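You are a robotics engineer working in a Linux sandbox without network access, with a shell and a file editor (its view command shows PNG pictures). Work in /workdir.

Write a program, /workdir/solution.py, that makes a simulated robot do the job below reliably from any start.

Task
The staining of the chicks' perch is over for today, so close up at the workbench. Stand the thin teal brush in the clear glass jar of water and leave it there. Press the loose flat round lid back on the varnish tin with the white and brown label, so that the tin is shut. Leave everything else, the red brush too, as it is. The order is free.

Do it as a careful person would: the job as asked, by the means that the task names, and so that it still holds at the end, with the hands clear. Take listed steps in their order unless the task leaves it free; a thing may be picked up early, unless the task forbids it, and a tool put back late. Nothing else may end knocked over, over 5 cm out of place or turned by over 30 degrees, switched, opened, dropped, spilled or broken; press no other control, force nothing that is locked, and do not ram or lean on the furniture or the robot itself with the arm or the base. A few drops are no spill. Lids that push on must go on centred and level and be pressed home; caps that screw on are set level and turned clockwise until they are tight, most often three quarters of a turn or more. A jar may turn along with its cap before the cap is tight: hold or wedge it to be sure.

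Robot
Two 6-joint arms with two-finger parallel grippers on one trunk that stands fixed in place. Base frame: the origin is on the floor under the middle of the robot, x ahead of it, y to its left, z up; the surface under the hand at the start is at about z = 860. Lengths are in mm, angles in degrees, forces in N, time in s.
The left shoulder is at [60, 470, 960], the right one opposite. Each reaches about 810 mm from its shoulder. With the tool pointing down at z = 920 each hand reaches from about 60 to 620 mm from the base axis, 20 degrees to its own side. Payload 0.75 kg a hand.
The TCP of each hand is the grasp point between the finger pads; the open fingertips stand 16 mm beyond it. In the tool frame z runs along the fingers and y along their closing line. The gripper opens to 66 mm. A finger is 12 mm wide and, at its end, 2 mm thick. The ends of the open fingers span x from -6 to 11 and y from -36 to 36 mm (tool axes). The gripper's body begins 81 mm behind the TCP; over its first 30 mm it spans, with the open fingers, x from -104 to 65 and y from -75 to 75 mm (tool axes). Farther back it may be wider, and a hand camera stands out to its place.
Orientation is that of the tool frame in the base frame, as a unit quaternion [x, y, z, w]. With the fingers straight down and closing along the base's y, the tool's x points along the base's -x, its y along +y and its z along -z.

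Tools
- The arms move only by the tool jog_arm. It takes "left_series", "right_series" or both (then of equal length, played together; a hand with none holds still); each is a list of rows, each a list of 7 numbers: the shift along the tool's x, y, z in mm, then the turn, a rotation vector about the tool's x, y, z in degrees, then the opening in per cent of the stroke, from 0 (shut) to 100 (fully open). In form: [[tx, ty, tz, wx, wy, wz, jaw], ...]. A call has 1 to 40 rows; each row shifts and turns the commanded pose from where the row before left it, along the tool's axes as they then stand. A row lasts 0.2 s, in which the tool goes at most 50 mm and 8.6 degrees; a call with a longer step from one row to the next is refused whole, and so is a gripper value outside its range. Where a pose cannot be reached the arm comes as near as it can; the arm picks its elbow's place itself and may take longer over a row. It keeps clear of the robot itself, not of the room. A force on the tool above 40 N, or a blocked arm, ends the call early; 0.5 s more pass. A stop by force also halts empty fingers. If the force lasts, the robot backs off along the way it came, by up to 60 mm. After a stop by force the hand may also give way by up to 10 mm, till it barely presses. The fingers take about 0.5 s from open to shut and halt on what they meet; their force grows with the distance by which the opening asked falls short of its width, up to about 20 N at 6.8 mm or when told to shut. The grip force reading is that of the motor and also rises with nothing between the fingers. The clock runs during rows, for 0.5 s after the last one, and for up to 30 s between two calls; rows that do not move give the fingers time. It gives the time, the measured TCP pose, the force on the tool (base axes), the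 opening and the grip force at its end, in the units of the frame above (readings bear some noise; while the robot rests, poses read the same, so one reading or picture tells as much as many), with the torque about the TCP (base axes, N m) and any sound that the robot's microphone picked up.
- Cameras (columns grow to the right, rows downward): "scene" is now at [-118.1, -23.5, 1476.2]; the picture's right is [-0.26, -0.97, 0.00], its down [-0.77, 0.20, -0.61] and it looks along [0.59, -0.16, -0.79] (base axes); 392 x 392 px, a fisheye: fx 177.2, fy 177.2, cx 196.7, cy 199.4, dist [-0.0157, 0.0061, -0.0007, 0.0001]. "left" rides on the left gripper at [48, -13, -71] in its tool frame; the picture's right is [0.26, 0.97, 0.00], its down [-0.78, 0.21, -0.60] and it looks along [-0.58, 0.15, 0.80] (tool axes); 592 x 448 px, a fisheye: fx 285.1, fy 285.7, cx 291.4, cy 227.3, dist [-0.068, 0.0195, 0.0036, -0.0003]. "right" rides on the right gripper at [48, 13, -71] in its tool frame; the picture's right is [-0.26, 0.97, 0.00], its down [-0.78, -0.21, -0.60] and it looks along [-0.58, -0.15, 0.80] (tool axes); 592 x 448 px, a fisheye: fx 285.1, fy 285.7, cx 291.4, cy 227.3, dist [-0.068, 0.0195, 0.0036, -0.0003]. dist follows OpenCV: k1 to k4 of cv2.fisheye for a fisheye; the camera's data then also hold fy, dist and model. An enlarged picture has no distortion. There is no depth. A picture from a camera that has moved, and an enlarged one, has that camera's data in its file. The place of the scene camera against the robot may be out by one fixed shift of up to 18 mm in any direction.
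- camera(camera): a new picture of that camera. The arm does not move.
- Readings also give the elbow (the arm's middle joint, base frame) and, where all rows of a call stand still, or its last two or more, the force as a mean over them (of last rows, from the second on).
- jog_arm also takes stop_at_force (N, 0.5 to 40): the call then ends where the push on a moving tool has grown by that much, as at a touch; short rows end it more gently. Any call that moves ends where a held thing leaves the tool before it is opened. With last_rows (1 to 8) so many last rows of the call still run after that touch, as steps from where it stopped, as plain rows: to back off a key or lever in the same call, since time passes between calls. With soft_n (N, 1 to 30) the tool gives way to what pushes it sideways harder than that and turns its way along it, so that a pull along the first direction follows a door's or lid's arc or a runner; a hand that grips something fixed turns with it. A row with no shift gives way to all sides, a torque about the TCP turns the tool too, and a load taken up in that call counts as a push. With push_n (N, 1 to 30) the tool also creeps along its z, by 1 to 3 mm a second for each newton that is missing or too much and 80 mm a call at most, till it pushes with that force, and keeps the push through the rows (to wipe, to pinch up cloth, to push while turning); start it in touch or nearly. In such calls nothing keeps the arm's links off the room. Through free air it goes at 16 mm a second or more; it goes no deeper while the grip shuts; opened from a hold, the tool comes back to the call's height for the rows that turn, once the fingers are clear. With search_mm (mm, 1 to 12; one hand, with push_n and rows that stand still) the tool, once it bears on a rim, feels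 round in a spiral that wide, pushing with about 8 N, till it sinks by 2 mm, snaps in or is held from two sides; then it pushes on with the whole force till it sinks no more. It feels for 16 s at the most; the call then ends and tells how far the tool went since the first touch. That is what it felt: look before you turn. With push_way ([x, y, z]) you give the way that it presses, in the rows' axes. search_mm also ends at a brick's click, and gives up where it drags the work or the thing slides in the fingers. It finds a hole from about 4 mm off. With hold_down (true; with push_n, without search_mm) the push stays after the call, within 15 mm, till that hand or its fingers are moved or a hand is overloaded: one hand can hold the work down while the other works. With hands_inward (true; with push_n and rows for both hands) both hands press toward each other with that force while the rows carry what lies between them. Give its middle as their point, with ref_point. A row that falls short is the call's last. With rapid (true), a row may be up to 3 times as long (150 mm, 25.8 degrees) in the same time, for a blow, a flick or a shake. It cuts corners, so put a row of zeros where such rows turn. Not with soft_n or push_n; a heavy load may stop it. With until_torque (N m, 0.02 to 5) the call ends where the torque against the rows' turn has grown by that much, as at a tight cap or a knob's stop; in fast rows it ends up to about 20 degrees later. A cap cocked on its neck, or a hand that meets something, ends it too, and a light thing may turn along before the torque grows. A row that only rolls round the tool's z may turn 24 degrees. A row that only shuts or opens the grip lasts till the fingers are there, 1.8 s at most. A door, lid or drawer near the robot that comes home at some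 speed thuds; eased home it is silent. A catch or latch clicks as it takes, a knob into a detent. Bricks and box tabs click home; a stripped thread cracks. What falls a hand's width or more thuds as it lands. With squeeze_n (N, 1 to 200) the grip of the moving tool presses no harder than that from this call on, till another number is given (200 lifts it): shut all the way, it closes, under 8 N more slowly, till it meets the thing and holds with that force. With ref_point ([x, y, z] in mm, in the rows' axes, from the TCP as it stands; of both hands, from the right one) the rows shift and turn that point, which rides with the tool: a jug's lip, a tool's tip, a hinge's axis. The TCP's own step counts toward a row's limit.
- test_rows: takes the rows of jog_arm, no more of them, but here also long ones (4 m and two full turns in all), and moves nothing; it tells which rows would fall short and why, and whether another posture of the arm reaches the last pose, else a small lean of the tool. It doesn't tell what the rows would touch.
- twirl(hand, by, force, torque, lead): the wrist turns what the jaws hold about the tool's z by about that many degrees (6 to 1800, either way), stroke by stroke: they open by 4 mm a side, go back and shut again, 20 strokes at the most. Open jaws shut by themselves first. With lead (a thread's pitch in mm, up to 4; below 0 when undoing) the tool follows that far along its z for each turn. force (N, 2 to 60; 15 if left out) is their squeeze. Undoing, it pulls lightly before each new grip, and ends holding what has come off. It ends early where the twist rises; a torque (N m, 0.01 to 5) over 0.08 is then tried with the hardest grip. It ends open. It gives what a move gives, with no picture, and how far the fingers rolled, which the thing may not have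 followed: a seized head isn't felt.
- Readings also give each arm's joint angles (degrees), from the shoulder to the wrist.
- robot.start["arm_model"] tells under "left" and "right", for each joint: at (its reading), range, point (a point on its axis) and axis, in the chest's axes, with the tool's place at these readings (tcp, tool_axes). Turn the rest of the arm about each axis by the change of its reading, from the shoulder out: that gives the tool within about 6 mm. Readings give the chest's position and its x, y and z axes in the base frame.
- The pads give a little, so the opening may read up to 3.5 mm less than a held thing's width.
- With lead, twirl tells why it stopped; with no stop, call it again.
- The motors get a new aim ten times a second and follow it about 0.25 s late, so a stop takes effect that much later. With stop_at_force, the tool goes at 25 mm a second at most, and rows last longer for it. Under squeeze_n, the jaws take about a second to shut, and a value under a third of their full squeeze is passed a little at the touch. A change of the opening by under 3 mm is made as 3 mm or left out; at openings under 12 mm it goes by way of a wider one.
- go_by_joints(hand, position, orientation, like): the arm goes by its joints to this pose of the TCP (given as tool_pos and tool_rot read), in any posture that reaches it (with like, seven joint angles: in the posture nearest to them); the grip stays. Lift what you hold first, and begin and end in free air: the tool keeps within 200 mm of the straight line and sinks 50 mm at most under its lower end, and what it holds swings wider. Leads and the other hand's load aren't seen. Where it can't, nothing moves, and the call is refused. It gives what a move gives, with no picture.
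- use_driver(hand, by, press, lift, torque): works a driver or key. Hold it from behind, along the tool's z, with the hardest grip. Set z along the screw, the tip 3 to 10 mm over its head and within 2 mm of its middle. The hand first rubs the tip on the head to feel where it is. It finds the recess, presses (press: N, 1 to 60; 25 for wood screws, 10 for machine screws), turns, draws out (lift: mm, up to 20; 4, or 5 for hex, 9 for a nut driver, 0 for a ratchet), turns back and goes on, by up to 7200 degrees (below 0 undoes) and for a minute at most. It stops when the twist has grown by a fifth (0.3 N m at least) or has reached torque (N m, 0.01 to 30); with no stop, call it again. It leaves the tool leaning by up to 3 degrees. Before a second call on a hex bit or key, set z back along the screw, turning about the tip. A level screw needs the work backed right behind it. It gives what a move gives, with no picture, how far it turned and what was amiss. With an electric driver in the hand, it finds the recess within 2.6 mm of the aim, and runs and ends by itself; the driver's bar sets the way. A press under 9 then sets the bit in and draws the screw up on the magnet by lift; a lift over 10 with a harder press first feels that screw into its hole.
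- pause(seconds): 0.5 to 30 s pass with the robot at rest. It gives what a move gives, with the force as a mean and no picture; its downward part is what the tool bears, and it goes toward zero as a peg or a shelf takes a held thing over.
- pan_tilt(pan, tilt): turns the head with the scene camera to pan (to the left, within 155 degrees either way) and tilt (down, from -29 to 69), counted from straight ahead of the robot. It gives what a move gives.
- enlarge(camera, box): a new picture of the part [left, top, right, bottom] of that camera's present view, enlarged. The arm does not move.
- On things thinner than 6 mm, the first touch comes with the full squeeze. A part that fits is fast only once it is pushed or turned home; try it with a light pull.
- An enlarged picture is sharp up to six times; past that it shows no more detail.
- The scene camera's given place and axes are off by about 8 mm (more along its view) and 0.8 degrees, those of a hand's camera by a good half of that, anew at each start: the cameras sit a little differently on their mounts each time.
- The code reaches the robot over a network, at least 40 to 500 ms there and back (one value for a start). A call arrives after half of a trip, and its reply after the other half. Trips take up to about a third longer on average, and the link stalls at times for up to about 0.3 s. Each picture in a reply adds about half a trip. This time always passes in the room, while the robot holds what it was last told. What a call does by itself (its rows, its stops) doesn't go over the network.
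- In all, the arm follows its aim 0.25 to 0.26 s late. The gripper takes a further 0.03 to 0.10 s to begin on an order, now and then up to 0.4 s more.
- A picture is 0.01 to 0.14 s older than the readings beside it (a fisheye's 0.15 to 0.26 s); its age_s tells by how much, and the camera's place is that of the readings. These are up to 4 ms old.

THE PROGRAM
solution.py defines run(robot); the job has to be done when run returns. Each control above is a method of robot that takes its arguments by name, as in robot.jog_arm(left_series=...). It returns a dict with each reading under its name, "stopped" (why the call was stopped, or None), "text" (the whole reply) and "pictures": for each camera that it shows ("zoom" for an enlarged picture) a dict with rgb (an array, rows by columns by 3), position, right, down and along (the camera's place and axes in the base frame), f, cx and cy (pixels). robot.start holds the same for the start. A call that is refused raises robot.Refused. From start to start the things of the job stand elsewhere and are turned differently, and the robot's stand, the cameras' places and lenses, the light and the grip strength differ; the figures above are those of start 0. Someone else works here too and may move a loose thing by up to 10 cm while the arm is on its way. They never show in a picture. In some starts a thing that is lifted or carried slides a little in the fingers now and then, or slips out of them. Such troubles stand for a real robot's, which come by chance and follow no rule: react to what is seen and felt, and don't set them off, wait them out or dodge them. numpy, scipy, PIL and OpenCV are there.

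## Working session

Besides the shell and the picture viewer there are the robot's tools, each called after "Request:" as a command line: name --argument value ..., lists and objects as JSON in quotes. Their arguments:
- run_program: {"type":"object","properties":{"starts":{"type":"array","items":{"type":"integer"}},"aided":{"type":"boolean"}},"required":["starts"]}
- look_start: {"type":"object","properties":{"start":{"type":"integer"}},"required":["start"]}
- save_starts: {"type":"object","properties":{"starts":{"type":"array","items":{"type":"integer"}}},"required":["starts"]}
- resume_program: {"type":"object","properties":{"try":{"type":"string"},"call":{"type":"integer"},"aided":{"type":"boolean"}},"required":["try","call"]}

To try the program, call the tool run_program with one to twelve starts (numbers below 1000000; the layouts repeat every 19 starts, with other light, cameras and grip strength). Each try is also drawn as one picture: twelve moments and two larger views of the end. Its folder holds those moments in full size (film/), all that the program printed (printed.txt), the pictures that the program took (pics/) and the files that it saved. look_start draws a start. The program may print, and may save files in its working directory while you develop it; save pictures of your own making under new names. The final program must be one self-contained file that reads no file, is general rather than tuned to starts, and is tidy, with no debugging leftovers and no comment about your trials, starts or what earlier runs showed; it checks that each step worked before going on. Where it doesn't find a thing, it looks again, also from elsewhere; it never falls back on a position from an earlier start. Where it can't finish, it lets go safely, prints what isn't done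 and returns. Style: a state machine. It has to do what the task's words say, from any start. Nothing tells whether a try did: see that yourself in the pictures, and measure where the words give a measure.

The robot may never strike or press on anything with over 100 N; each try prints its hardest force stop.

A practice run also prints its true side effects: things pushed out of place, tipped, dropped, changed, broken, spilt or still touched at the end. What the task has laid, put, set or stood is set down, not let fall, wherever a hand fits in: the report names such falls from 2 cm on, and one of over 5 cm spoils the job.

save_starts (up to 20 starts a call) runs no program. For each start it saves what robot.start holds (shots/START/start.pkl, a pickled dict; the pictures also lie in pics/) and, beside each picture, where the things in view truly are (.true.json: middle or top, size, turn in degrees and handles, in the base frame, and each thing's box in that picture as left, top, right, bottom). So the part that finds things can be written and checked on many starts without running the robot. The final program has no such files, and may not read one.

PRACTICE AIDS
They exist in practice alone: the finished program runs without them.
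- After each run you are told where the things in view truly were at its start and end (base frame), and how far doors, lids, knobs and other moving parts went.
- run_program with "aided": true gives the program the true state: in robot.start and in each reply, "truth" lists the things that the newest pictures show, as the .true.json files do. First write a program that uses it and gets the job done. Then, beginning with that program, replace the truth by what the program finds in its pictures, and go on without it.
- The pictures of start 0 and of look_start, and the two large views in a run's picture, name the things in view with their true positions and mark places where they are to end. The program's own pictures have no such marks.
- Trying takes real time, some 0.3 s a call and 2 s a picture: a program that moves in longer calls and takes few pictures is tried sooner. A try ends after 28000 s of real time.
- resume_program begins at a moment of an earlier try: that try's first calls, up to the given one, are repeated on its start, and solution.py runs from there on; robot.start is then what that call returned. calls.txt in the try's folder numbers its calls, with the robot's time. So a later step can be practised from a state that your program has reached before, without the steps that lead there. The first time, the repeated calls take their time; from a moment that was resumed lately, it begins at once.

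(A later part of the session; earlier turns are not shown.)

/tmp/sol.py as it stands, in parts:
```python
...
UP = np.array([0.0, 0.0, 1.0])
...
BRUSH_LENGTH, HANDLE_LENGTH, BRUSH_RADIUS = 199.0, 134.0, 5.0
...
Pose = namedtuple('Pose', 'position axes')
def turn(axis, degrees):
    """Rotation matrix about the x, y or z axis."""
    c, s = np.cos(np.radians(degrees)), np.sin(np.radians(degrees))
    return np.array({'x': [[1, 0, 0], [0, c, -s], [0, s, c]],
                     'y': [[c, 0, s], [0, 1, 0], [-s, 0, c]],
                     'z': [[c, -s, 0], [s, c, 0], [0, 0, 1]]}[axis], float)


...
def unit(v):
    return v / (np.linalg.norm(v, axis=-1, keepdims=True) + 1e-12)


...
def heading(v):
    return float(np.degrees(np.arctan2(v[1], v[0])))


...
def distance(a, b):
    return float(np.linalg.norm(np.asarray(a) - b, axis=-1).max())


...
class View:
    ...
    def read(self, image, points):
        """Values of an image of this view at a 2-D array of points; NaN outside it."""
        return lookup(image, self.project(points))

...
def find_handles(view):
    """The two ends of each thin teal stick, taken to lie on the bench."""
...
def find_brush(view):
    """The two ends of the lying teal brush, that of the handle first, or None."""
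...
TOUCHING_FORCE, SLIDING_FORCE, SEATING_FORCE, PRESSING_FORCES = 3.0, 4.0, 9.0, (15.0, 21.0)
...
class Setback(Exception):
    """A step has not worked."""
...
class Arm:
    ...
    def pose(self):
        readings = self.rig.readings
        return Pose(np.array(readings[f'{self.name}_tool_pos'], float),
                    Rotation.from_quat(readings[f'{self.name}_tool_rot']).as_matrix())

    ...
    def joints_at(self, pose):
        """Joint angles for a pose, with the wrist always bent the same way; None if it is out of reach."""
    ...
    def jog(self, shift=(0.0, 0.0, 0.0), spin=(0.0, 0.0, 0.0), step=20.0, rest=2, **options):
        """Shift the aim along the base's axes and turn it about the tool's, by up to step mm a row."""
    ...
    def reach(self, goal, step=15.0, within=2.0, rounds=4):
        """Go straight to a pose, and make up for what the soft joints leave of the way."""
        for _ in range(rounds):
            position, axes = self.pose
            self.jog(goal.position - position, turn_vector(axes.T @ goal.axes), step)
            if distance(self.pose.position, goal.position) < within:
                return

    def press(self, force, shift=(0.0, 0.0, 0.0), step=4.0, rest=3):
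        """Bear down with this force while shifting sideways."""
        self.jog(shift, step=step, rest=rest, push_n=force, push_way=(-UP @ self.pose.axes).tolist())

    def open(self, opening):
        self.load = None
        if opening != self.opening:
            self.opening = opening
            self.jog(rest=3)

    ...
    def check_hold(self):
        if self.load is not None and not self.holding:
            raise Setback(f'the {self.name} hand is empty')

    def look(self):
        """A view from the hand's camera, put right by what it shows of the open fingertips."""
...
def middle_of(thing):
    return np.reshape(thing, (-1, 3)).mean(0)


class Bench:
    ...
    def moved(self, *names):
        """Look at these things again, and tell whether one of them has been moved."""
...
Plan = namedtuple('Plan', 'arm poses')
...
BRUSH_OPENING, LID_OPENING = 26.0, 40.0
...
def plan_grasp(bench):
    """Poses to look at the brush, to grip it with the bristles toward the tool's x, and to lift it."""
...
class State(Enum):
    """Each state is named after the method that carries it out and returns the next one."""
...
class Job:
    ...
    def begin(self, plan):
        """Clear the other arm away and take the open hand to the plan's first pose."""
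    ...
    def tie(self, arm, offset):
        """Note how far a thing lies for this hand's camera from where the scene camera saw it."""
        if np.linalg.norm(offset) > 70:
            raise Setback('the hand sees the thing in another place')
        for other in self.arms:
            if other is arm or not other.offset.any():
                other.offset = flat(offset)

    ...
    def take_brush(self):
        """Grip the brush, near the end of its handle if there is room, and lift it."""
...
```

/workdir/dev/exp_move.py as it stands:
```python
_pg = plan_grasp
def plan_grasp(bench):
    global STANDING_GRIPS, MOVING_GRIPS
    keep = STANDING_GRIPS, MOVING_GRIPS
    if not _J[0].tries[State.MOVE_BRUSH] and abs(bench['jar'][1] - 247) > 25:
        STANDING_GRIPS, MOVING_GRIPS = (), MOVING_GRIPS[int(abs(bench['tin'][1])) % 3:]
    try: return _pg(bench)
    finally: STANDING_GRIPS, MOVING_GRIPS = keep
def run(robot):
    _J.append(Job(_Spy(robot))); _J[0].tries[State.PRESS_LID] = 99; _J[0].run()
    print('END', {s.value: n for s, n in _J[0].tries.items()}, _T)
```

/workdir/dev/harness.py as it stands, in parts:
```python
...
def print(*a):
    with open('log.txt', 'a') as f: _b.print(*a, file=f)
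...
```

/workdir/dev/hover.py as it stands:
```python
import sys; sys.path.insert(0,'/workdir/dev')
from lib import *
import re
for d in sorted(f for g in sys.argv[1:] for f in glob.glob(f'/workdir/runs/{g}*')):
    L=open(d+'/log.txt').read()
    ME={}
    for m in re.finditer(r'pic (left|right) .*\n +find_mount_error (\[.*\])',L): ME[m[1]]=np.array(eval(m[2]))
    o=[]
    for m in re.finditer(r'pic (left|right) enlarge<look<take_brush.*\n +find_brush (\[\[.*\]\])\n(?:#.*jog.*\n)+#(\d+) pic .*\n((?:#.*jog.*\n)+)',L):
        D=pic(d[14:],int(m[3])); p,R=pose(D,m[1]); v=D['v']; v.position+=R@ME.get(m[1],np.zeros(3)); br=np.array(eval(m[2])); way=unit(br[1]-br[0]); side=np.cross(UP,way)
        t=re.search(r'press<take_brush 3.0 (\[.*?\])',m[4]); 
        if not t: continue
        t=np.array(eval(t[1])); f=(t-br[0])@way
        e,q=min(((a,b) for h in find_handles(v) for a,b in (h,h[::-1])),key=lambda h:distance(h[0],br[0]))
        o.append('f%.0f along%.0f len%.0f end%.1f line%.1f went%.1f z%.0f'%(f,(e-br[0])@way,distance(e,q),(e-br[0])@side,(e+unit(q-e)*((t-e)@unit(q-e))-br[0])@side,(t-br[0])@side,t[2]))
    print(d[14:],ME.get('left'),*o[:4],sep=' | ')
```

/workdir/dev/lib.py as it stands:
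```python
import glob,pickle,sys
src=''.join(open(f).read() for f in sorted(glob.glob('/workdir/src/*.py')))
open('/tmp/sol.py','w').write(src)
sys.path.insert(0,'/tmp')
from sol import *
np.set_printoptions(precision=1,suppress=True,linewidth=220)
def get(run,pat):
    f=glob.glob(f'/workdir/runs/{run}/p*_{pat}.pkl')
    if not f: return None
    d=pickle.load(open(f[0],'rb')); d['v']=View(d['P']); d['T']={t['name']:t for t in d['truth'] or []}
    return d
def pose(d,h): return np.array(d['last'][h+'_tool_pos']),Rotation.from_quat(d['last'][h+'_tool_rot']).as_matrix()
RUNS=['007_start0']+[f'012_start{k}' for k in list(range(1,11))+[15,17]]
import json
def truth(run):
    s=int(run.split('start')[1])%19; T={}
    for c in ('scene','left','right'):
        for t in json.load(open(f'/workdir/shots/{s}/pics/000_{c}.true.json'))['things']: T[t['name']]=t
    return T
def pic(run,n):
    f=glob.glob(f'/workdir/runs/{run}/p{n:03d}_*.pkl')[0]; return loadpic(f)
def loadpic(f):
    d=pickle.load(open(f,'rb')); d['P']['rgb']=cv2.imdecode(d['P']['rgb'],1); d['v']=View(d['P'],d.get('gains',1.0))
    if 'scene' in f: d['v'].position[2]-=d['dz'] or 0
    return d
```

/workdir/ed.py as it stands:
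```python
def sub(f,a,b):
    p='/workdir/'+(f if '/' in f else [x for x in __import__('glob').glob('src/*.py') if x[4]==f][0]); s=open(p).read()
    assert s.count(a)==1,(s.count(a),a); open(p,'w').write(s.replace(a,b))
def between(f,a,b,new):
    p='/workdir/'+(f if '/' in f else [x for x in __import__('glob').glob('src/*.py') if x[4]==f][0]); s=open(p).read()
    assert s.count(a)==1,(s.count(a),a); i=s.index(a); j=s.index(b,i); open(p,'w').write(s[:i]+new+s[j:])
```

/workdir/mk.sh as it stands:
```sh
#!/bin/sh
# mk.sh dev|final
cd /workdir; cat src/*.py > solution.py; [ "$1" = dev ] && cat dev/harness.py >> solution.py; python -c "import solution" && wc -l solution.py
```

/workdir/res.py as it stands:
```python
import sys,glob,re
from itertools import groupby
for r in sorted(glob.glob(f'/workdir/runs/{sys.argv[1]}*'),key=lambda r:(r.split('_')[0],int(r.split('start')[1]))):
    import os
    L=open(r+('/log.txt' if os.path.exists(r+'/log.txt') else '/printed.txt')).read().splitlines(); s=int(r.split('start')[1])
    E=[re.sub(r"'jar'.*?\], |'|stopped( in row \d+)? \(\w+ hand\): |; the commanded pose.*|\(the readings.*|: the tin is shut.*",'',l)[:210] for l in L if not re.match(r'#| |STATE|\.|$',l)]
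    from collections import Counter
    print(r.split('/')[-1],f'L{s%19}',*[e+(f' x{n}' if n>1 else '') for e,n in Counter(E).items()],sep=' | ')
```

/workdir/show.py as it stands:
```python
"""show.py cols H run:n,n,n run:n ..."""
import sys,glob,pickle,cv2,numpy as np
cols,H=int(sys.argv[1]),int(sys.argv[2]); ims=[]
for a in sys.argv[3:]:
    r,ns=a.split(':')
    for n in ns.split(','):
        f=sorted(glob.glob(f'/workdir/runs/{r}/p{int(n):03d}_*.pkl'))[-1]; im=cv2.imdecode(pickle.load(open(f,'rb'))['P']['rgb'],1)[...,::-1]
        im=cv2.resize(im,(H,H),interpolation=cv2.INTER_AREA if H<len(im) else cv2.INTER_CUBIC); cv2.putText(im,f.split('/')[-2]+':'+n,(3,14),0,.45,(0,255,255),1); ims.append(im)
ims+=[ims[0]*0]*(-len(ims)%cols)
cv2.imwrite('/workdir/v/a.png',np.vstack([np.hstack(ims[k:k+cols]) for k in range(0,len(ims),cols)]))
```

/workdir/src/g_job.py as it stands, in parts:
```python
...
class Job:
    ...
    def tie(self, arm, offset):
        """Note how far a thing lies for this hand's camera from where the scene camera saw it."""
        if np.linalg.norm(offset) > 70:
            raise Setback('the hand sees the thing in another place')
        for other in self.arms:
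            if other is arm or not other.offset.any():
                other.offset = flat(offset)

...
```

View /workdir/v/a.png

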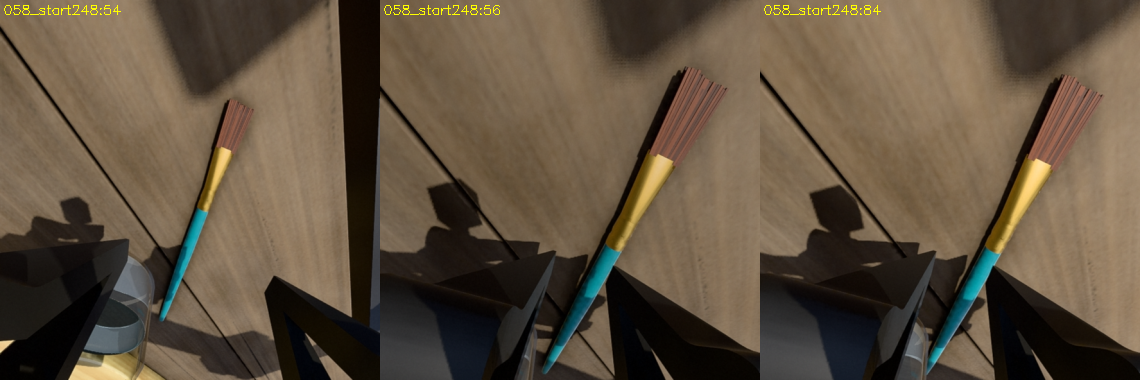

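```bash
cd /workdir && python - <<'E'
from ed import *
sub('dev/hover.py',"p,R=pose(D,m[1]); v=D['v'];","v=D['v']; s=1 if m[1]=='left' else -1; R=v.axes@np.array([[.26*s,.97,0],[-.78,.21*s,-.6],[-.58,.15*s,.8]]);")
E
python dev/hover.py 058 054 | cut -c1-260
```

```text
054_start132 | [-1.9 -0.1  6.6] | f33 along-0 len115 end1.6 line1.6 went0.4 z875 | f35 along0 len113 end1.1 line1.1 went-0.6 z875
054_start135 | [ 5.3 -2.2 -3.3] | f37 along-2 len123 end-3.1 line-3.0 went-4.9 z879
054_start136 | [-4.  -0.7  5.3] | f59 along29 len96 end6.4 line6.0 went4.8 z883
054_start137 | [-0.7  0.4 -2. ] | f35 along-1 len122 end-2.0 line-2.1 went-2.3 z876
054_start138 | [-3.8  1.7 -2.1] | f34 along2 len118 end-4.1 line-4.3 went-2.3 z877
054_start139 | [-5.6  3.5  3.2] | f37 along-0 len105 end0.8 line0.5 went-1.3 z877
054_start140 | [-2.  -3.3  1.5] | f34 along-1 len118 end0.2 line-0.2 went-1.1 z875
054_start142 | [ 3.2  0.5 -3.8] | f47 along-1 len128 end0.6 line0.6 went-1.0 z879
054_start143 | [-1.8  4.4  2.9] | f35 along-2 len114 end6.0 line5.9 went2.9 z876
054_start144 | [ 2.3 -1.1 -5.5] | f35 along-2 len124 end5.8 line6.2 went4.8 z877
054_start145 | [-1.1 -0.7  1.7] | f36 along-5 len117 end-1.4 line-1.4 went-3.0 z878
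054_start146 | [-3.8  1.3 -1.7] | f35 along-1 len118 end-2.8 line-3.0 went-3.1 z874
058_start136 | [-4.1 -0.6  4.9] | f80 along-4 len142 end3.1 line3.0 went-1.3 z877 | f33 along-3 len114 end3.1 line3.0 went0.5 z878
058_start138 | [-3.8  1.7 -2.1] | f81 along-3 len144 end-1.6 line-1.7 went1.8 z877 | f35 along3 len118 end-3.6 line-3.7 went-2.6 z877
058_start142 | [ 3.2  0.3 -3.8] | f130 along21 len113 end-3.4 line-2.7 went-6.4 z877 | f34 along-1 len123 end-0.8 line-0.8 went-3.3 z877
058_start145 | [-0.8 -0.6  1.5] | f105 along1 len129 end-3.2 line-2.2 went-4.3 z878 | f34 along-4 len121 end-2.5 line-2.4 went-3.4 z877
058_start205 | [-5.7  3.7 11.4] | f153 along5 len126 end-3.3 line-2.3 went2.4 z884 | f49 along-5 len119 end-3.6 line-4.1 went-1.2 z881
058_start248 | [ 0.2 -4.4 -2.7] | f133 along-10 len150 end-4.3 line-4.6 went6.8 z886 | f133 along-0 len139 end-4.4 line-3.8 went7.6 z886 | f133 along5 len135 end-3.7 line-3.4 went6.6 z886 | f134 along14 len125 end-4.3 line-4.3 went6.7 z886
```

```bash
cd /workdir && python - <<'E'
from ed import *
between('g','    def take_brush(self):','    def move_brush','''    def take_brush(self):
        """Grip the brush, near the end of its handle if there is room, and lift it."""
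        bench, planned = self.bench, self.bench['brush']
        arm, (_, (position, axes), _) = self.begin(plan_grasp(bench))
        from_end = position - arm.offset - planned[0]
        if bench.moved('brush', 'jar', 'tin'):
            return State.TAKE_BRUSH
        brush = find_brush(arm.look())
        if brush is None or distance(brush, bench['brush']) > 70:
            raise Setback('the hand does not see the brush')
        self.tie(arm, middle_of(brush) - middle_of(bench['brush']))
        way = unit(brush[1] - brush[0])
        from_end = turn('z', heading(way) - heading(planned[1] - planned[0])) @ from_end
        by_end = from_end @ way < HANDLE_LENGTH / 2
        if arm.joints_at(Pose(brush[0] + from_end + 50 * UP, axes)) is None:
            return State.TAKE_BRUSH
        arm.opening = BRUSH_OPENING
        arm.reach(Pose(brush[0] + from_end + 22 * UP, axes), within=4)
        shift = self.refix_handle(arm, brush[0] if by_end else brush[0] + HANDLE_LENGTH * way)
        brush += shift - (shift @ way) * way
        self.tie(arm, middle_of(brush) - middle_of(bench['brush']))
        self.pick_up(arm, Pose(brush[0] + from_end, axes), brush)
        return State.STAND_BRUSH if by_end else State.MOVE_BRUSH

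    @staticmethod
    def refix_handle(arm, expected):
        """How far from its expected place a closer look shows an end of the teal handle."""
        shifts = [end - expected for handle in find_handles(arm.look()) for end in handle]
        shift = min(shifts, key=np.linalg.norm, default=np.inf)
        if np.linalg.norm(shift) > 35:
            raise Setback('the brush has been moved')
        return shift

    def pick_up(self, arm, grip, brush):
        """Feel for the bench on both sides of the brush, shut the fingers just above it and lift."""
        position, axes = grip
        for height in (20, 2):
            arm.reach(Pose(position + height * UP, axes), step=6, within=3, rounds=2)
        arm.press(TOUCHING_FORCE, rest=8)
        arm.jog(4 * UP)
        arm.opening = 0.0
        arm.jog(rest=4)
        lifted = Pose(position + 50 * UP, axes)
        self.taken = Plan(arm, [lifted, Pose(position + 3 * UP, axes), lifted])
        arm.load = (brush - arm.pose.position) @ axes * [1, 0, 1]
        arm.check_hold()
        arm.reach(lifted, step=8, within=15)

''')
E
grep -n -A12 "STATE take_brush" runs/054_start136/log.txt | grep -i "plan\|pic left" | cut -c1-200; grep "pic left enlarge<look<take" runs/054_start136/log.txt; N=$(grep "pic left enlarge<look<take" runs/054_start136/log.txt | tail -2 | sed 's/#\([0-9]*\).*/\1/' | paste -sd,); M=$(grep "pic left enlarge<look<take" runs/058_start205/log.txt | sed -n 3,4p | sed 's/#\([0-9]*\).*/\1/' | paste -sd,); python show.py 4 300 054_start136:$N 058_start205:$M
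```

```text
236-  PLAN take the brush left cost/room [131.3, 18.8] z [-0.0, 0.0, -57.3] q [53.4, 3.8, 102.6, 0.0, 73.7, -33.7] off [-16.1, -6.9, -0.0]
281-  PLAN take the brush left cost/room [229.3, 4.8] z [-19.6, 7.5, -53.3] q [43.9, -8.5, 125.6, 4.4, 41.7, -31.6] off [-20.5, -17.5, 0.0]
291-#180 pic left enlarge<look<take_brush
#159 pic left enlarge<look<take_brush
#162 pic left enlarge<look<take_brush
#180 pic left enlarge<look<take_brush
#183 pic left enlarge<look<take_brush
```

View /workdir/v/a.png

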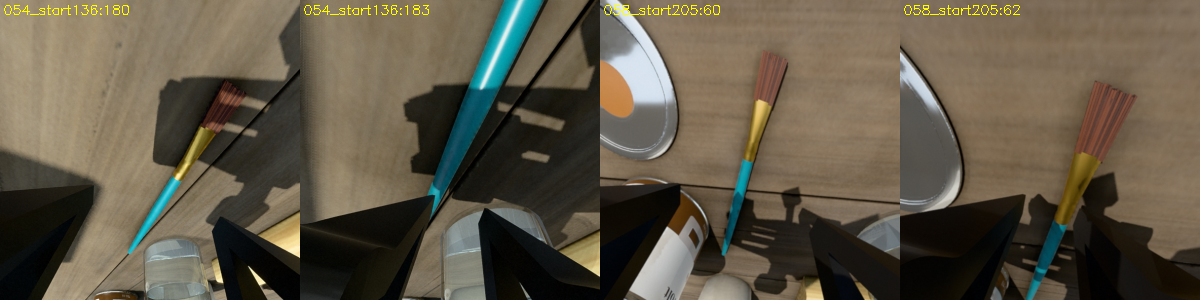

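```bash
cd /workdir && python - <<'E'
from ed import *
sub('g',"if np.linalg.norm(shift) > 35:","if np.linalg.norm(shift) > 40:")
sub('g','''"""How far from its expected place a closer look shows an end of the teal handle."""''','''"""How far from its expected place a closer look shows an end of the handle; a finger may hide some of it."""''')
E
./mk.sh dev; cat dev/exp_move.py >> solution.py
```

```text
1483 solution.py
```

Request:
run_program --starts '[248,205,134,143]' --aided true

```text
start 248: the program ran to its end; ended at 62 s after 67 calls; force stops 0; side effects: none; picture: runs/059_start248/film.png
truly, at the start (base frame, mm): teal brush middle [270.0, 246.0, 865.0], turned -134.0 degrees; water jar middle [423.0, 247.0, 915.0], turned 178.0 degrees; wood varnish tin middle [409.0, 37.0, 918.0], turned 165.0 degrees; open stain tin middle [550.0, -340.0, 918.0], turned -90.0 degrees; lid middle [290.0, -40.0, 862.0], turned -90.0 degrees; stain cup middle [560.0, 30.0, 896.0], turned -90.0 degrees; short perch rail middle [535.0, 460.0, 879.0], turned -89.0 degrees
truly, at the end (base frame, mm): teal brush middle [417.0, 238.0, 964.0], turned 0.0 degrees; water jar middle [423.0, 247.0, 915.0], turned 178.0 degrees; wood varnish tin middle [409.0, 37.0, 918.0], turned 165.0 degrees; short perch rail middle [535.0, 460.0, 879.0], turned -89.0 degrees; open stain tin middle [550.0, -340.0, 918.0], turned -90.0 degrees; middle bench drawer middle [416.0, 370.0, 730.0], slid to 0.0 (shut 0.0, open 330.0)
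truly, parts that move: middle bench drawer slides from 0 (shut) to 330 (open) mm: 0 at the start, 0 to 0 on the way, 0 at the end; right bench drawer slides from 0 (shut) to 330 (open) mm: 0 at the start, 0 to 0 on the way, 0 at the end

start 205: the program ran to its end; ended at 107 s after 106 calls; force stops 0; side effects: none; picture: runs/059_start205/film.png
truly, at the start (base frame, mm): teal brush middle [366.0, 21.0, 865.0], turned 167.0 degrees; water jar middle [456.0, 123.0, 915.0], turned 6.0 degrees; wood varnish tin middle [460.0, -138.0, 918.0], turned 176.0 degrees; lid middle [340.0, -140.0, 862.0], turned -90.0 degrees; short perch rail middle [585.0, 360.0, 879.0], turned -89.0 degrees; stain cup middle [610.0, -70.0, 896.0], turned -90.0 degrees
truly, at the end (base frame, mm): teal brush middle [452.0, 96.0, 962.0], turned 97.0 degrees; water jar middle [456.0, 123.0, 915.0], turned 6.0 degrees; wood varnish tin middle [460.0, -138.0, 918.0], turned 176.0 degrees; open stain tin middle [600.0, -440.0, 918.0], turned -90.0 degrees; short perch rail middle [585.0, 360.0, 879.0], turned -89.0 degrees; lid middle [340.0, -140.0, 862.0], turned -90.0 degrees
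truly, parts that move: right bench drawer slides from 0 (shut) to 330 (open) mm: 0 at the start, 0 to 0 on the way, 0 at the end; middle bench drawer slides from 0 (shut) to 330 (open) mm: 0 at the start, 0 to 0 on the way, 0 at the end

start 134: the program ran to its end; ended at 90 s after 89 calls; force stops 0; side effects: none; picture: runs/059_start134/film.png
truly, at the start (base frame, mm): teal brush middle [270.0, 246.0, 865.0], turned -134.0 degrees; water jar middle [423.0, 247.0, 915.0], turned 178.0 degrees; wood varnish tin middle [409.0, 37.0, 918.0], turned 165.0 degrees; open stain tin middle [550.0, -340.0, 918.0], turned -90.0 degrees; lid middle [290.0, -40.0, 862.0], turned -90.0 degrees; stain cup middle [560.0, 30.0, 896.0], turned -90.0 degrees; short perch rail middle [535.0, 460.0, 879.0], turned -89.0 degrees
truly, at the end (base frame, mm): teal brush middle [426.0, 220.0, 962.0], turned 99.0 degrees; water jar middle [423.0, 247.0, 915.0], turned 178.0 degrees; wood varnish tin middle [409.0, 37.0, 918.0], turned 165.0 degrees; short perch rail middle [535.0, 460.0, 879.0], turned -89.0 degrees; open stain tin middle [550.0, -340.0, 918.0], turned -90.0 degrees; middle bench drawer middle [416.0, 370.0, 730.0], slid to 0.0 (shut 0.0, open 330.0)
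truly, parts that move: middle bench drawer slides from 0 (shut) to 330 (open) mm: 0 at the start, 0 to 0 on the way, 0 at the end; right bench drawer slides from 0 (shut) to 330 (open) mm: 0 at the start, 0 to 0 on the way, 0 at the end

start 143: the program ran to its end; ended at 120 s after 122 calls; force stops 0; side effects: none; picture: runs/059_start143/film.png
truly, at the start (base frame, mm): teal brush middle [323.0, 195.0, 865.0], turned 1.0 degrees; water jar middle [419.0, -13.0, 915.0], turned 96.0 degrees; wood varnish tin middle [468.0, -249.0, 918.0], turned -170.0 degrees; lid middle [290.0, -190.0, 862.0], turned -90.0 degrees; stain cup middle [560.0, -120.0, 896.0], turned -90.0 degrees; short perch rail middle [535.0, 310.0, 879.0], turned -89.0 degrees; right bench drawer middle [416.0, -240.0, 730.0], slid to 0.0 (shut 0.0, open 330.0)
truly, at the end (base frame, mm): teal brush middle [403.0, -33.0, 961.0], turned 43.0 degrees; water jar middle [419.0, -13.0, 915.0], turned 96.0 degrees; wood varnish tin middle [468.0, -249.0, 918.0], turned -170.0 degrees; open stain tin middle [550.0, -490.0, 918.0], turned -90.0 degrees; short perch rail middle [535.0, 310.0, 879.0], turned -89.0 degrees; lid middle [290.0, -190.0, 862.0], turned -90.0 degrees
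truly, parts that move: right bench drawer slides from 0 (shut) to 330 (open) mm: 0 at the start, 0 to 0 on the way, 0 at the end; middle bench drawer slides from 0 (shut) to 330 (open) mm: 0 at the start, 0 to 0 on the way, 0 at the end; left bench drawer slides from 0 (shut) to 330 (open) mm: 0 at the start, 0 to 0 on the way, 0 at the end
```

```bash
cd /workdir && python res.py 059 | sed 's/Not done: the lid is not pressed home on the varnish tin. |//; s/, tin:.*//' | cut -c1-400; python dev/hover.py 059; grep -h "PLAN\|br=" runs/059_start248/log.txt | sed -e 's/ F \[[^]]*\]//' | cut -c1-170 | head -24; grep -h "PLAN" runs/059_start134/log.txt | cut -c1-150
```

```text
059_start134 | L1 | take_brush: the brush has been moved |  END {press_lid: 99, survey: 3, take_brush: 2, recover: 1, stand_brush: 1} {br: [426, 220, 962, 99, 76, 864]
059_start143 | L10 | take_brush: the brush has been moved |  END {press_lid: 99, survey: 4, take_brush: 3, recover: 1, move_brush: 1, stand_brush: 1} {br: [403, -33, 961, 43, 75, 864]
059_start205 | L15 |  END {press_lid: 99, survey: 3, take_brush: 2, move_brush: 1, stand_brush: 1} {br: [452, 96, 962, 97, 75, 864]
059_start248 | L1 |  END {press_lid: 99, survey: 2, take_brush: 1, stand_brush: 1} {br: [417, 238, 964, 0, 90, 865]
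059_start134 | [ 5.8  5.6 -9.1]
059_start143 | [-1.8  4.4  2.9]
059_start205 | [-5.7  3.7 11.4]
059_start248 | [ 0.3 -4.4 -2.6]
#1 t1.7 l swing<travel<park  [304.1, 468.9, 1155.7] w 66.0 [0, -18, 90, 0, 109, 0] [0, 109, 0] br=[270, 246, 865, -134, 0, 860] jar=[423, 247, 915, 178, 0] tin=[409, 37, 
  PLAN take the brush left cost/room [126.1, 13.5] z [-10.0, 0.0, -56.4] q [61.8, -5.7, 116.9, -10.0, 72.2, 111.8] off [0.0, 0.0, 0.0]
#39 t29.8 l jog<pick_up<take_brush  [309.1, 277.4, 878.4] w 6.8 br=[274, 243, 866, -127, 2, 859]
#40 t32.1 l jog<reach<pick_up  [307.6, 278.3, 918.1] w 6.8 br=[270, 243, 906, -128, 2, 898]
  PLAN stand the brush in the jar left cost/room [13.8, 15.1] z [-57.3, 0.0, 2.0] q [5.7, 7.0, 102.5, 92.3, 89.5, -109.6] off [17.8, -5.7, 0.0]
#41 t33.4 l swing<travel<stand_brush  [306.9, 278.4, 1017.6] w 6.8 [44, -6, 106, -10, 85, 91] [-10, 85, 91] br=[268, 243, 1006, -130, 3, 997]
#42 t34.9 l swing<travel<stand_brush  [288.1, 248.8, 1040.6] w 6.8 [35, -5, 101, 15, 90, 43] [16, 90, 43] br=[234, 242, 1062, -171, 31, 1009]
#43 t36.3 l swing<travel<stand_brush  [299.4, 214.2, 1042.2] w 6.8 [25, 0, 104, 40, 87, -8] [41, 87, -8] br=[252, 241, 1060, 146, 53, 1026]
#44 t37.7 l swing<travel<stand_brush  [347.2, 201.1, 1094.7] w 6.8 [16, 3, 103, 66, 88, -57] [67, 88, -58] br=[316, 230, 1075, 135, 71, 1014]
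#45 t38.8 l swing<travel<stand_brush  [381.7, 210.1, 1139.4] w 6.8 [11, 4, 101, 79, 89, -80] [79, 89, -80] br=[366, 226, 1104, 138, 79, 1014]
#46 t39.9 l swing<travel<stand_brush  [420.1, 231.9, 1166.8] w 6.8 [6, 6, 101, 91, 89, -107] [92, 89, -107] br=[427, 234, 1126, 125, 88, 1027]
#47 t40.7 l swing<travel<stand_brush  [420.8, 232.4, 1155.2] w 6.8 [6, 7, 102, 92, 89, -109] [92, 90, -110] br=[428, 234, 1115, 127, 88, 1015]
#48 t41.8 l jog<reach<stand_brush  [422.3, 233.1, 1155.8] w 6.8 br=[430, 234, 1116, 136, 89, 1016]
#50 pic scene enlarge<view<track br=[430, 234, 1115, 136, 89, 1016]
#51 pic scene enlarge<view<stand_brush br=[430, 234, 1115, 137, 89, 1016]
#52 t43.9 l jog<reach<stand_brush  [414.5, 239.2, 1136.2] w 6.8 br=[421, 240, 1096, 161, 89, 997]
#53 t45.1 l jog<reach<stand_brush  [406.2, 239.8, 1146.9] w 6.8 br=[415, 241, 1107, 126, 89, 1007]
#55 t50.0 l jog<reach<stand_brush  [404.4, 239.0, 1019.7] w 6.8 br=[421, 239, 981, 82, 89, 882]
#56 t51.4 l jog<reach<stand_brush  [405.0, 237.9, 1005.5] w 6.8 br=[421, 237, 967, 161, 90, 868]
#58 t53.2 l jog<open<stand_brush  [405.0, 237.8, 1005.5] w 25.8 br=[418, 238, 965, 172, 90, 865]
#59 t55.6 l jog<stand_brush<w  [408.5, 280.4, 1018.1] w 25.8 br=[417, 238, 964, 0, 90, 865]
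  PLAN take the brush left cost/room [129.7, 20.4] z [-10.0, 0.0, -56.4] q [65.0, -7.6, 119.0, -9.7, 72.6, 115.0] off [0.0, 0.0, 0.0]
  PLAN take the brush left cost/room [115.7, 19.3] z [-10.0, 0.0, -56.4] q [61.0, 8.8, 99.0, -9.9, 75.4, 110.1] off [40.7, -28.0, 0.0]
  PLAN stand the brush in the jar left cost/room [9.0, 13.7] z [-57.3, 0.0, 2.0] q [7.6, -3.2, 113.3, 99.0, 72.3, -111.9] off [31.5, -16.1, 0.0]
```

```bash
cd /workdir && sed -i 's/press<take_brush 3.0/press<(?:take_brush|pick_up) 3.0/' dev/hover.py && python dev/hover.py 059 && python - <<'E'
import glob,re,numpy as np
o={}
for d in sorted(glob.glob('/workdir/runs/0[3-9]*_*')):
    try: L=open(d+'/log.txt').read()
    except OSError: continue
    v=[np.linalg.norm(eval(m)) for m in re.findall(r' off (\[.*?\])',L)]
    if v: s=d.split('start')[-1]; o[s]=max(o.get(s,0),max(v))
print(len(o),sorted(((int(v),k) for k,v in o.items()),reverse=True)[:10],np.median(list(o.values())))
E
```

```text
059_start134 | [ 5.8  5.6 -9.1] | f38 along-2 len130 end-10.3 line-10.6 went-10.1 z878
059_start143 | [-1.8  4.4  2.9] | f82 along-1 len136 end3.4 line3.3 went3.6 z876 | f34 along-2 len114 end5.4 line5.3 went5.6 z876
059_start205 | [-5.7  3.7 11.4] | f130 along37 len95 end-2.4 line-1.8 went-2.5 z880 | f34 along-3 len113 end-6.3 line-6.2 went-6.7 z877
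059_start248 | [ 0.3 -4.4 -2.6] | f47 along-5 len138 end-13.6 line-13.1 went-13.8 z878
70 [(49, '134'), (42, '115'), (37, '20'), (35, '123'), (31, '248'), (31, '191'), (29, '172'), (29, '145'), (28, '17'), (28, '136')] 20.28605276572498
```

Request:
resume_program --try "058_start248" --call 34 --aided true

```text
start 248: the program ran to its end; ended at 120 s after 102 calls; force stops 0; side effects: none; picture: runs/060_start248/film.png
truly, at the start (base frame, mm): teal brush middle [270.0, 246.0, 865.0], turned -134.0 degrees; water jar middle [423.0, 247.0, 915.0], turned 178.0 degrees; wood varnish tin middle [409.0, 37.0, 918.0], turned 165.0 degrees; open stain tin middle [550.0, -340.0, 918.0], turned -90.0 degrees; lid middle [290.0, -40.0, 862.0], turned -90.0 degrees; stain cup middle [560.0, 30.0, 896.0], turned -90.0 degrees; short perch rail middle [535.0, 460.0, 879.0], turned -89.0 degrees
truly, at the end (base frame, mm): teal brush middle [420.0, 264.0, 951.0], turned -84.0 degrees; water jar middle [423.0, 247.0, 915.0], turned 178.0 degrees; wood varnish tin middle [409.0, 37.0, 918.0], turned 165.0 degrees; short perch rail middle [535.0, 460.0, 879.0], turned -89.0 degrees; open stain tin middle [550.0, -340.0, 918.0], turned -90.0 degrees; middle bench drawer middle [416.0, 370.0, 730.0], slid to 0.0 (shut 0.0, open 330.0)
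truly, parts that move: middle bench drawer slides from 0 (shut) to 330 (open) mm: 0 at the start, 0 to 0 on the way, 0 at the end; right bench drawer slides from 0 (shut) to 330 (open) mm: 0 at the start, 0 to 0 on the way, 0 at the end
```

```bash
cd /workdir && python - <<'E'
from ed import *
sub('g',"distance(brush, bench['brush']) > 70:","distance(brush, bench['brush']) > 90:")
sub('g',"if np.linalg.norm(offset) > 70:","if np.linalg.norm(offset) > 80:")
E
python res.py 060 | cut -c1-330; for f in $(grep -l "left the tool" runs/0[3-9]*/log.txt); do echo $f; grep -m1 -B1 -A1 "^#.*left the tool" $f | sed -e 's/ F \[[^]]*\]//; s/stopped.*//' | cut -c1-170 | grep "^#"; done; grep -l "left the tool" runs/*/printed.txt; rm -rf /tmp/src_060; cp -r src /tmp/src_060; ./mk.sh dev
```

```text
060_start248 | L1 | Not done: the lid is not pressed home on the varnish tin. | END {press_lid: 99, survey: 3, take_brush: 2, move_brush: 1, stand_brush: 1} {br: [420, 264, 951, -84, 121, 864], tin: [409, 37, 918, 165, 0], lid: [290, -40, 862, -90, 0, 860]}
runs/031_start13/log.txt
#171 t162.6 l swing<travel<stand_brush  [261.7, 72.0, 1009.9] w 0.0 [63, 21, 71, 0, 93, -38] [0, 93, -38] br=[251, 81, 865, 74, 90, 856] 
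runs/039_start33/log.txt
#174 t234.4 l swing<travel<stand_brush  [394.0, 390.3, 1005.1] w 0.0 [14, 0, 101, 0, 83, 21] [0, 86, 21] br=[362, 403, 865, -163, 0, 860] 
runs/043_start26/log.txt
#178 t208.8 l swing<travel<stand_brush  [324.1, 280.6, 1017.0] w 6.7 [36, -4, 103, 0, 84, 124] [0, 85, 124] br=[316, 218, 1005, -95, 1, 999]
#179 t210.2 l swing<travel<stand_brush  [329.3, 257.1, 1019.7] w 0.0 [39, -4, 102, -2, 80, 113] [41, 69, 19] br=[305, 288, 865, -100, 0, 860] 
runs/045_start119/log.txt
#168 t168.2 l swing<travel<stand_brush  [295.0, 199.9, 1015.5] w 0.0 [51, -2, 101, -4, 78, 119] [-4, 78, 119] br=[285, 170, 865, -103, 0, 860] 
runs/051_start131/log.txt
#219 t205.1 r swing<travel<stand_brush  [251.2, -148.0, 1012.1] w 8.2 [59, 6, 92, 0, 86, 162] [0, 87, 162] br=[262, -119, 941, 76, 53, 858]
#220 t205.7 r swing<travel<stand_brush  [251.2, -147.7, 1013.6] w 0.0 [59, 6, 91, 0, 86, 162] [68, 43, -68] br=[254, -156, 865, 76, 0, 860] 
runs/053_start191/log.txt
#185 t256.3 l swing<travel<stand_brush  [306.3, 263.5, 990.0] w 0.0 [46, -4, 108, -10, 79, 95] [-10, 85, 94] br=[281, 266, 865, -133, 87, 856] 
runs/054_start132/log.txt
#182 t180.7 l swing<travel<stand_brush  [286.3, 187.1, 1007.4] w 0.0 [51, 3, 96, 0, 84, -30] [0, 87, -30] br=[284, 221, 865, 98, 0, 860] 
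runs/015_start0/printed.txt
runs/018_start0/printed.txt
runs/056_start217/printed.txt
runs/056_start218/printed.txt
1483 solution.py
```

Request:
run_program --starts '[147,148,149,150,151,152,154,159,178,274,286,293]' --aided true

```text
start 147: the program ran to its end; ended at 208 s after 203 calls; force stops 0; side effects: none; picture: runs/061_start147/film.png
truly, at the start (base frame, mm): teal brush middle [333.0, 332.0, 865.0], turned -173.0 degrees; water jar middle [410.0, 200.0, 915.0], turned -19.0 degrees; wood varnish tin middle [424.0, -183.0, 918.0], turned -140.0 degrees; lid middle [290.0, -90.0, 862.0], turned -90.0 degrees; stain cup middle [560.0, -20.0, 896.0], turned -90.0 degrees
truly, at the end (base frame, mm): teal brush middle [419.0, 169.0, 960.0], turned 133.0 degrees; water jar middle [412.0, 194.0, 915.0], turned -22.0 degrees; wood varnish tin middle [425.0, -183.0, 918.0], turned -140.0 degrees; lid middle [425.0, -183.0, 979.0], turned -70.0 degrees; open stain tin middle [550.0, -390.0, 918.0], turned -90.0 degrees; short perch rail middle [535.0, 410.0, 879.0], turned -89.0 degrees
truly, parts that move: right bench drawer slides from 0 (shut) to 330 (open) mm: 0 at the start, 0 to 0 on the way, 0 at the end; middle bench drawer slides from 0 (shut) to 330 (open) mm: 0 at the start, 0 to 0 on the way, 0 at the end

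start 148: the program ran to its end; ended at 201 s after 192 calls; force stops 0; side effects: none; picture: runs/061_start148/film.png
truly, at the start (base frame, mm): teal brush middle [366.0, 21.0, 865.0], turned 167.0 degrees; water jar middle [456.0, 123.0, 915.0], turned 6.0 degrees; wood varnish tin middle [460.0, -138.0, 918.0], turned 176.0 degrees; lid middle [340.0, -140.0, 862.0], turned -90.0 degrees
truly, at the end (base frame, mm): teal brush middle [447.0, 108.0, 951.0], turned 68.0 degrees; water jar middle [456.0, 123.0, 915.0], turned 6.0 degrees; wood varnish tin middle [461.0, -138.0, 918.0], turned 176.0 degrees; open stain tin middle [600.0, -440.0, 918.0], turned -90.0 degrees; lid middle [461.0, -138.0, 979.0], turned -68.0 degrees; short perch rail middle [585.0, 360.0, 879.0], turned -89.0 degrees
truly, parts that move: right bench drawer slides from 0 (shut) to 330 (open) mm: 0 at the start, 0 to 0 on the way, 0 at the end; middle bench drawer slides from 0 (shut) to 330 (open) mm: 0 at the start, 0 to 0 on the way, 0 at the end

start 149: the program ran to its end; ended at 258 s after 225 calls; force stops 0; side effects: none; picture: runs/061_start149/film.png
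truly, at the start (base frame, mm): teal brush middle [367.0, 284.0, 865.0], turned 99.0 degrees; water jar middle [413.0, -6.0, 915.0], turned 172.0 degrees; wood varnish tin middle [496.0, -229.0, 918.0], turned 18.0 degrees; lid middle [290.0, -140.0, 862.0], turned -90.0 degrees; short perch rail middle [535.0, 360.0, 879.0], turned -89.0 degrees; stain cup middle [560.0, -70.0, 896.0], turned -90.0 degrees
truly, at the end (base frame, mm): teal brush middle [404.0, -31.0, 962.0], turned 77.0 degrees; water jar middle [413.0, -6.0, 915.0], turned 172.0 degrees; wood varnish tin middle [500.0, -227.0, 918.0], turned 18.0 degrees; open stain tin middle [550.0, -440.0, 918.0], turned -90.0 degrees; lid middle [500.0, -227.0, 979.0], turned -72.0 degrees; short perch rail middle [535.0, 360.0, 879.0], turned -89.0 degrees
truly, parts that move: right bench drawer slides from 0 (shut) to 330 (open) mm: 0 at the start, 0 to 0 on the way, 0 at the end; middle bench drawer slides from 0 (shut) to 330 (open) mm: 0 at the start, 0 to 0 on the way, 0 at the end

start 150: the program ran to its end; ended at 332 s after 233 calls; force stops 0; side effects: none; picture: runs/061_start150/film.png
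truly, at the start (base frame, mm): teal brush middle [255.0, -20.0, 865.0], turned 79.0 degrees; water jar middle [410.0, 114.0, 915.0], turned -167.0 degrees; wood varnish tin middle [517.0, -257.0, 918.0], turned -22.0 degrees; lid middle [290.0, -190.0, 862.0], turned -90.0 degrees; short perch rail middle [535.0, 310.0, 879.0], turned -89.0 degrees; stain cup middle [560.0, -120.0, 896.0], turned -90.0 degrees; right bench drawer middle [416.0, -240.0, 730.0], slid to 0.0 (shut 0.0, open 330.0)
truly, at the end (base frame, mm): teal brush middle [404.0, 140.0, 963.0], turned -94.0 degrees; water jar middle [410.0, 114.0, 915.0], turned -167.0 degrees; wood varnish tin middle [518.0, -257.0, 918.0], turned -21.0 degrees; open stain tin middle [550.0, -490.0, 918.0], turned -90.0 degrees; lid middle [518.0, -257.0, 979.0], turned -65.0 degrees; short perch rail middle [535.0, 310.0, 879.0], turned -89.0 degrees
truly, parts that move: right bench drawer slides from 0 (shut) to 330 (open) mm: 0 at the start, 0 to 0 on the way, 0 at the end; middle bench drawer slides from 0 (shut) to 330 (open) mm: 0 at the start, 0 to 0 on the way, 0 at the end

start 151: the program ran to its end; ended at 204 s after 190 calls; force stops 0; side effects: none; picture: runs/061_start151/film.png
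truly, at the start (base frame, mm): teal brush middle [301.0, 323.0, 865.0], turned 100.0 degrees; water jar middle [421.0, 156.0, 915.0], turned -71.0 degrees; wood varnish tin middle [424.0, -101.0, 918.0], turned 158.0 degrees; open stain tin middle [550.0, -390.0, 918.0], turned -90.0 degrees; lid middle [290.0, -90.0, 862.0], turned -90.0 degrees; stain cup middle [560.0, -20.0, 896.0], turned -90.0 degrees
truly, at the end (base frame, mm): teal brush middle [419.0, 130.0, 962.0], turned 90.0 degrees; water jar middle [421.0, 156.0, 915.0], turned -71.0 degrees; wood varnish tin middle [425.0, -101.0, 918.0], turned 158.0 degrees; open stain tin middle [550.0, -390.0, 918.0], turned -90.0 degrees; short perch rail middle [535.0, 410.0, 879.0], turned -89.0 degrees; lid middle [425.0, -101.0, 979.0], turned -60.0 degrees
truly, parts that move: right bench drawer slides from 0 (shut) to 330 (open) mm: 0 at the start, 0 to 0 on the way, 0 at the end; middle bench drawer slides from 0 (shut) to 330 (open) mm: 0 at the start, 0 to 0 on the way, 0 at the end

start 152: the program ran to its end; ended at 217 s after 176 calls; force stops 0; side effects: none; picture: runs/061_start152/film.png
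truly, at the start (base frame, mm): teal brush middle [302.0, 244.0, 865.0], turned -90.0 degrees; water jar middle [415.0, 93.0, 915.0], turned 65.0 degrees; wood varnish tin middle [408.0, -257.0, 918.0], turned 91.0 degrees; lid middle [290.0, -140.0, 862.0], turned -90.0 degrees; short perch rail middle [535.0, 360.0, 879.0], turned -89.0 degrees; stain cup middle [560.0, -70.0, 896.0], turned -90.0 degrees; open stain tin middle [550.0, -440.0, 918.0], turned -90.0 degrees; right bench drawer middle [416.0, -190.0, 730.0], slid to 0.0 (shut 0.0, open 330.0)
truly, at the end (base frame, mm): teal brush middle [412.0, 68.0, 961.0], turned 63.0 degrees; water jar middle [415.0, 93.0, 915.0], turned 65.0 degrees; wood varnish tin middle [409.0, -257.0, 918.0], turned 91.0 degrees; lid middle [409.0, -257.0, 979.0], turned -80.0 degrees; open stain tin middle [550.0, -440.0, 918.0], turned -90.0 degrees; short perch rail middle [535.0, 360.0, 879.0], turned -89.0 degrees
truly, parts that move: right bench drawer slides from 0 (shut) to 330 (open) mm: 0 at the start, 0 to 0 on the way, 0 at the end; middle bench drawer slides from 0 (shut) to 330 (open) mm: 0 at the start, 0 to 0 on the way, 0 at the end

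start 154: the program ran to its end; ended at 191 s after 190 calls; force stops 0; side effects: none; picture: runs/061_start154/film.png
truly, at the start (base frame, mm): teal brush middle [256.0, 140.0, 865.0], turned 125.0 degrees; water jar middle [414.0, 111.0, 915.0], turned -163.0 degrees; wood varnish tin middle [457.0, -210.0, 918.0], turned -73.0 degrees; lid middle [290.0, -140.0, 862.0], turned -90.0 degrees; short perch rail middle [535.0, 360.0, 879.0], turned -89.0 degrees; stain cup middle [560.0, -70.0, 896.0], turned -90.0 degrees
truly, at the end (base frame, mm): teal brush middle [399.0, 89.0, 962.0], turned 70.0 degrees; water jar middle [414.0, 111.0, 915.0], turned -163.0 degrees; wood varnish tin middle [458.0, -210.0, 918.0], turned -73.0 degrees; open stain tin middle [550.0, -440.0, 918.0], turned -90.0 degrees; lid middle [458.0, -210.0, 979.0], turned -70.0 degrees; short perch rail middle [535.0, 360.0, 879.0], turned -89.0 degrees
truly, parts that move: right bench drawer slides from 0 (shut) to 330 (open) mm: 0 at the start, 0 to 0 on the way, 0 at the end; middle bench drawer slides from 0 (shut) to 330 (open) mm: 0 at the start, 0 to 0 on the way, 0 at the end

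start 159: the program ran to its end; ended at 225 s after 186 calls; force stops 0; side effects: none; picture: runs/061_start159/film.png
truly, at the start (base frame, mm): teal brush middle [286.0, 151.0, 865.0], turned -88.0 degrees; water jar middle [459.0, 30.0, 915.0], turned -149.0 degrees; wood varnish tin middle [478.0, -246.0, 918.0], turned -49.0 degrees; lid middle [340.0, -140.0, 862.0], turned -90.0 degrees; short perch rail middle [585.0, 360.0, 879.0], turned -89.0 degrees; stain cup middle [610.0, -70.0, 896.0], turned -90.0 degrees
truly, at the end (base frame, mm): teal brush middle [454.0, 4.0, 962.0], turned 54.0 degrees; water jar middle [459.0, 30.0, 915.0], turned -149.0 degrees; wood varnish tin middle [479.0, -246.0, 918.0], turned -49.0 degrees; lid middle [479.0, -246.0, 979.0], turned -70.0 degrees; open stain tin middle [600.0, -440.0, 918.0], turned -90.0 degrees; short perch rail middle [585.0, 360.0, 879.0], turned -89.0 degrees
truly, parts that move: right bench drawer slides from 0 (shut) to 330 (open) mm: 0 at the start, 0 to 0 on the way, 0 at the end; middle bench drawer slides from 0 (shut) to 330 (open) mm: 0 at the start, 0 to 0 on the way, 0 at the end

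start 178: the program ran to its end; ended at 263 s after 214 calls; force stops 0; side effects: none; picture: runs/061_start178/film.png
truly, at the start (base frame, mm): teal brush middle [286.0, 151.0, 865.0], turned -88.0 degrees; water jar middle [459.0, 30.0, 915.0], turned -149.0 degrees; wood varnish tin middle [478.0, -246.0, 918.0], turned -49.0 degrees; lid middle [340.0, -140.0, 862.0], turned -90.0 degrees; stain cup middle [610.0, -70.0, 896.0], turned -90.0 degrees
truly, at the end (base frame, mm): teal brush middle [454.0, 4.0, 962.0], turned 55.0 degrees; water jar middle [459.0, 30.0, 915.0], turned -149.0 degrees; wood varnish tin middle [479.0, -246.0, 918.0], turned -49.0 degrees; lid middle [479.0, -246.0, 979.0], turned -70.0 degrees; open stain tin middle [600.0, -440.0, 918.0], turned -90.0 degrees; short perch rail middle [585.0, 360.0, 879.0], turned -89.0 degrees
truly, parts that move: right bench drawer slides from 0 (shut) to 330 (open) mm: 0 at the start, 0 to 0 on the way, 0 at the end; middle bench drawer slides from 0 (shut) to 330 (open) mm: 0 at the start, 0 to 0 on the way, 0 at the end

start 274: the program ran to its end; ended at 281 s after 214 calls; force stops 0; side effects: none; picture: runs/061_start274/film.png
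truly, at the start (base frame, mm): teal brush middle [344.0, 323.0, 865.0], turned -15.0 degrees; water jar middle [399.0, 130.0, 915.0], turned -8.0 degrees; wood varnish tin middle [443.0, -14.0, 918.0], turned -177.0 degrees; lid middle [290.0, -40.0, 862.0], turned -90.0 degrees; stain cup middle [560.0, 30.0, 896.0], turned -90.0 degrees; right bench drawer middle [416.0, -90.0, 730.0], slid to 0.0 (shut 0.0, open 330.0); open stain tin middle [550.0, -340.0, 918.0], turned -90.0 degrees
truly, at the end (base frame, mm): teal brush middle [400.0, 104.0, 962.0], turned 81.0 degrees; water jar middle [399.0, 130.0, 915.0], turned -8.0 degrees; wood varnish tin middle [444.0, -14.0, 918.0], turned -177.0 degrees; short perch rail middle [535.0, 460.0, 879.0], turned -89.0 degrees; open stain tin middle [550.0, -340.0, 918.0], turned -90.0 degrees; middle bench drawer middle [416.0, 370.0, 730.0], slid to 0.0 (shut 0.0, open 330.0)
truly, parts that move: right bench drawer slides from 0 (shut) to 330 (open) mm: 0 at the start, 0 to 0 on the way, 0 at the end; middle bench drawer slides from 0 (shut) to 330 (open) mm: 0 at the start, 0 to 0 on the way, 0 at the end

start 286: the program ran to its end; ended at 238 s after 206 calls; force stops 0; side effects: none; picture: runs/061_start286/film.png
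truly, at the start (base frame, mm): teal brush middle [270.0, 246.0, 865.0], turned -134.0 degrees; water jar middle [423.0, 247.0, 915.0], turned 178.0 degrees; wood varnish tin middle [409.0, 37.0, 918.0], turned 165.0 degrees; open stain tin middle [550.0, -340.0, 918.0], turned -90.0 degrees; lid middle [290.0, -40.0, 862.0], turned -90.0 degrees; short perch rail middle [535.0, 460.0, 879.0], turned -89.0 degrees; stain cup middle [560.0, 30.0, 896.0], turned -90.0 degrees
truly, at the end (base frame, mm): teal brush middle [416.0, 220.0, 963.0], turned 80.0 degrees; water jar middle [423.0, 247.0, 915.0], turned 178.0 degrees; wood varnish tin middle [410.0, 37.0, 918.0], turned 165.0 degrees; short perch rail middle [535.0, 460.0, 879.0], turned -89.0 degrees; open stain tin middle [550.0, -340.0, 918.0], turned -90.0 degrees; middle bench drawer middle [416.0, 370.0, 730.0], slid to 0.0 (shut 0.0, open 330.0)
truly, parts that move: middle bench drawer slides from 0 (shut) to 330 (open) mm: 0 at the start, 0 to 0 on the way, 0 at the end; right bench drawer slides from 0 (shut) to 330 (open) mm: 0 at the start, 0 to 0 on the way, 0 at the end

start 293: the program ran to its end; ended at 197 s after 182 calls; force stops 0; side effects: none; picture: runs/061_start293/film.png
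truly, at the start (base frame, mm): teal brush middle [344.0, 323.0, 865.0], turned -15.0 degrees; water jar middle [399.0, 130.0, 915.0], turned -8.0 degrees; wood varnish tin middle [443.0, -14.0, 918.0], turned -177.0 degrees; open stain tin middle [550.0, -340.0, 918.0], turned -90.0 degrees; lid middle [290.0, -40.0, 862.0], turned -90.0 degrees; stain cup middle [560.0, 30.0, 896.0], turned -90.0 degrees; short perch rail middle [535.0, 460.0, 879.0], turned -89.0 degrees
truly, at the end (base frame, mm): teal brush middle [412.0, 107.0, 961.0], turned 104.0 degrees; water jar middle [399.0, 130.0, 915.0], turned -8.0 degrees; wood varnish tin middle [443.0, -14.0, 918.0], turned -177.0 degrees; short perch rail middle [535.0, 460.0, 879.0], turned -89.0 degrees; open stain tin middle [550.0, -340.0, 918.0], turned -90.0 degrees; middle bench drawer middle [416.0, 370.0, 730.0], slid to 0.0 (shut 0.0, open 330.0)
truly, parts that move: middle bench drawer slides from 0 (shut) to 330 (open) mm: 0 at the start, 0 to 0 on the way, 0 at the end; right bench drawer slides from 0 (shut) to 330 (open) mm: 0 at the start, 0 to 0 on the way, 0 at the end
```

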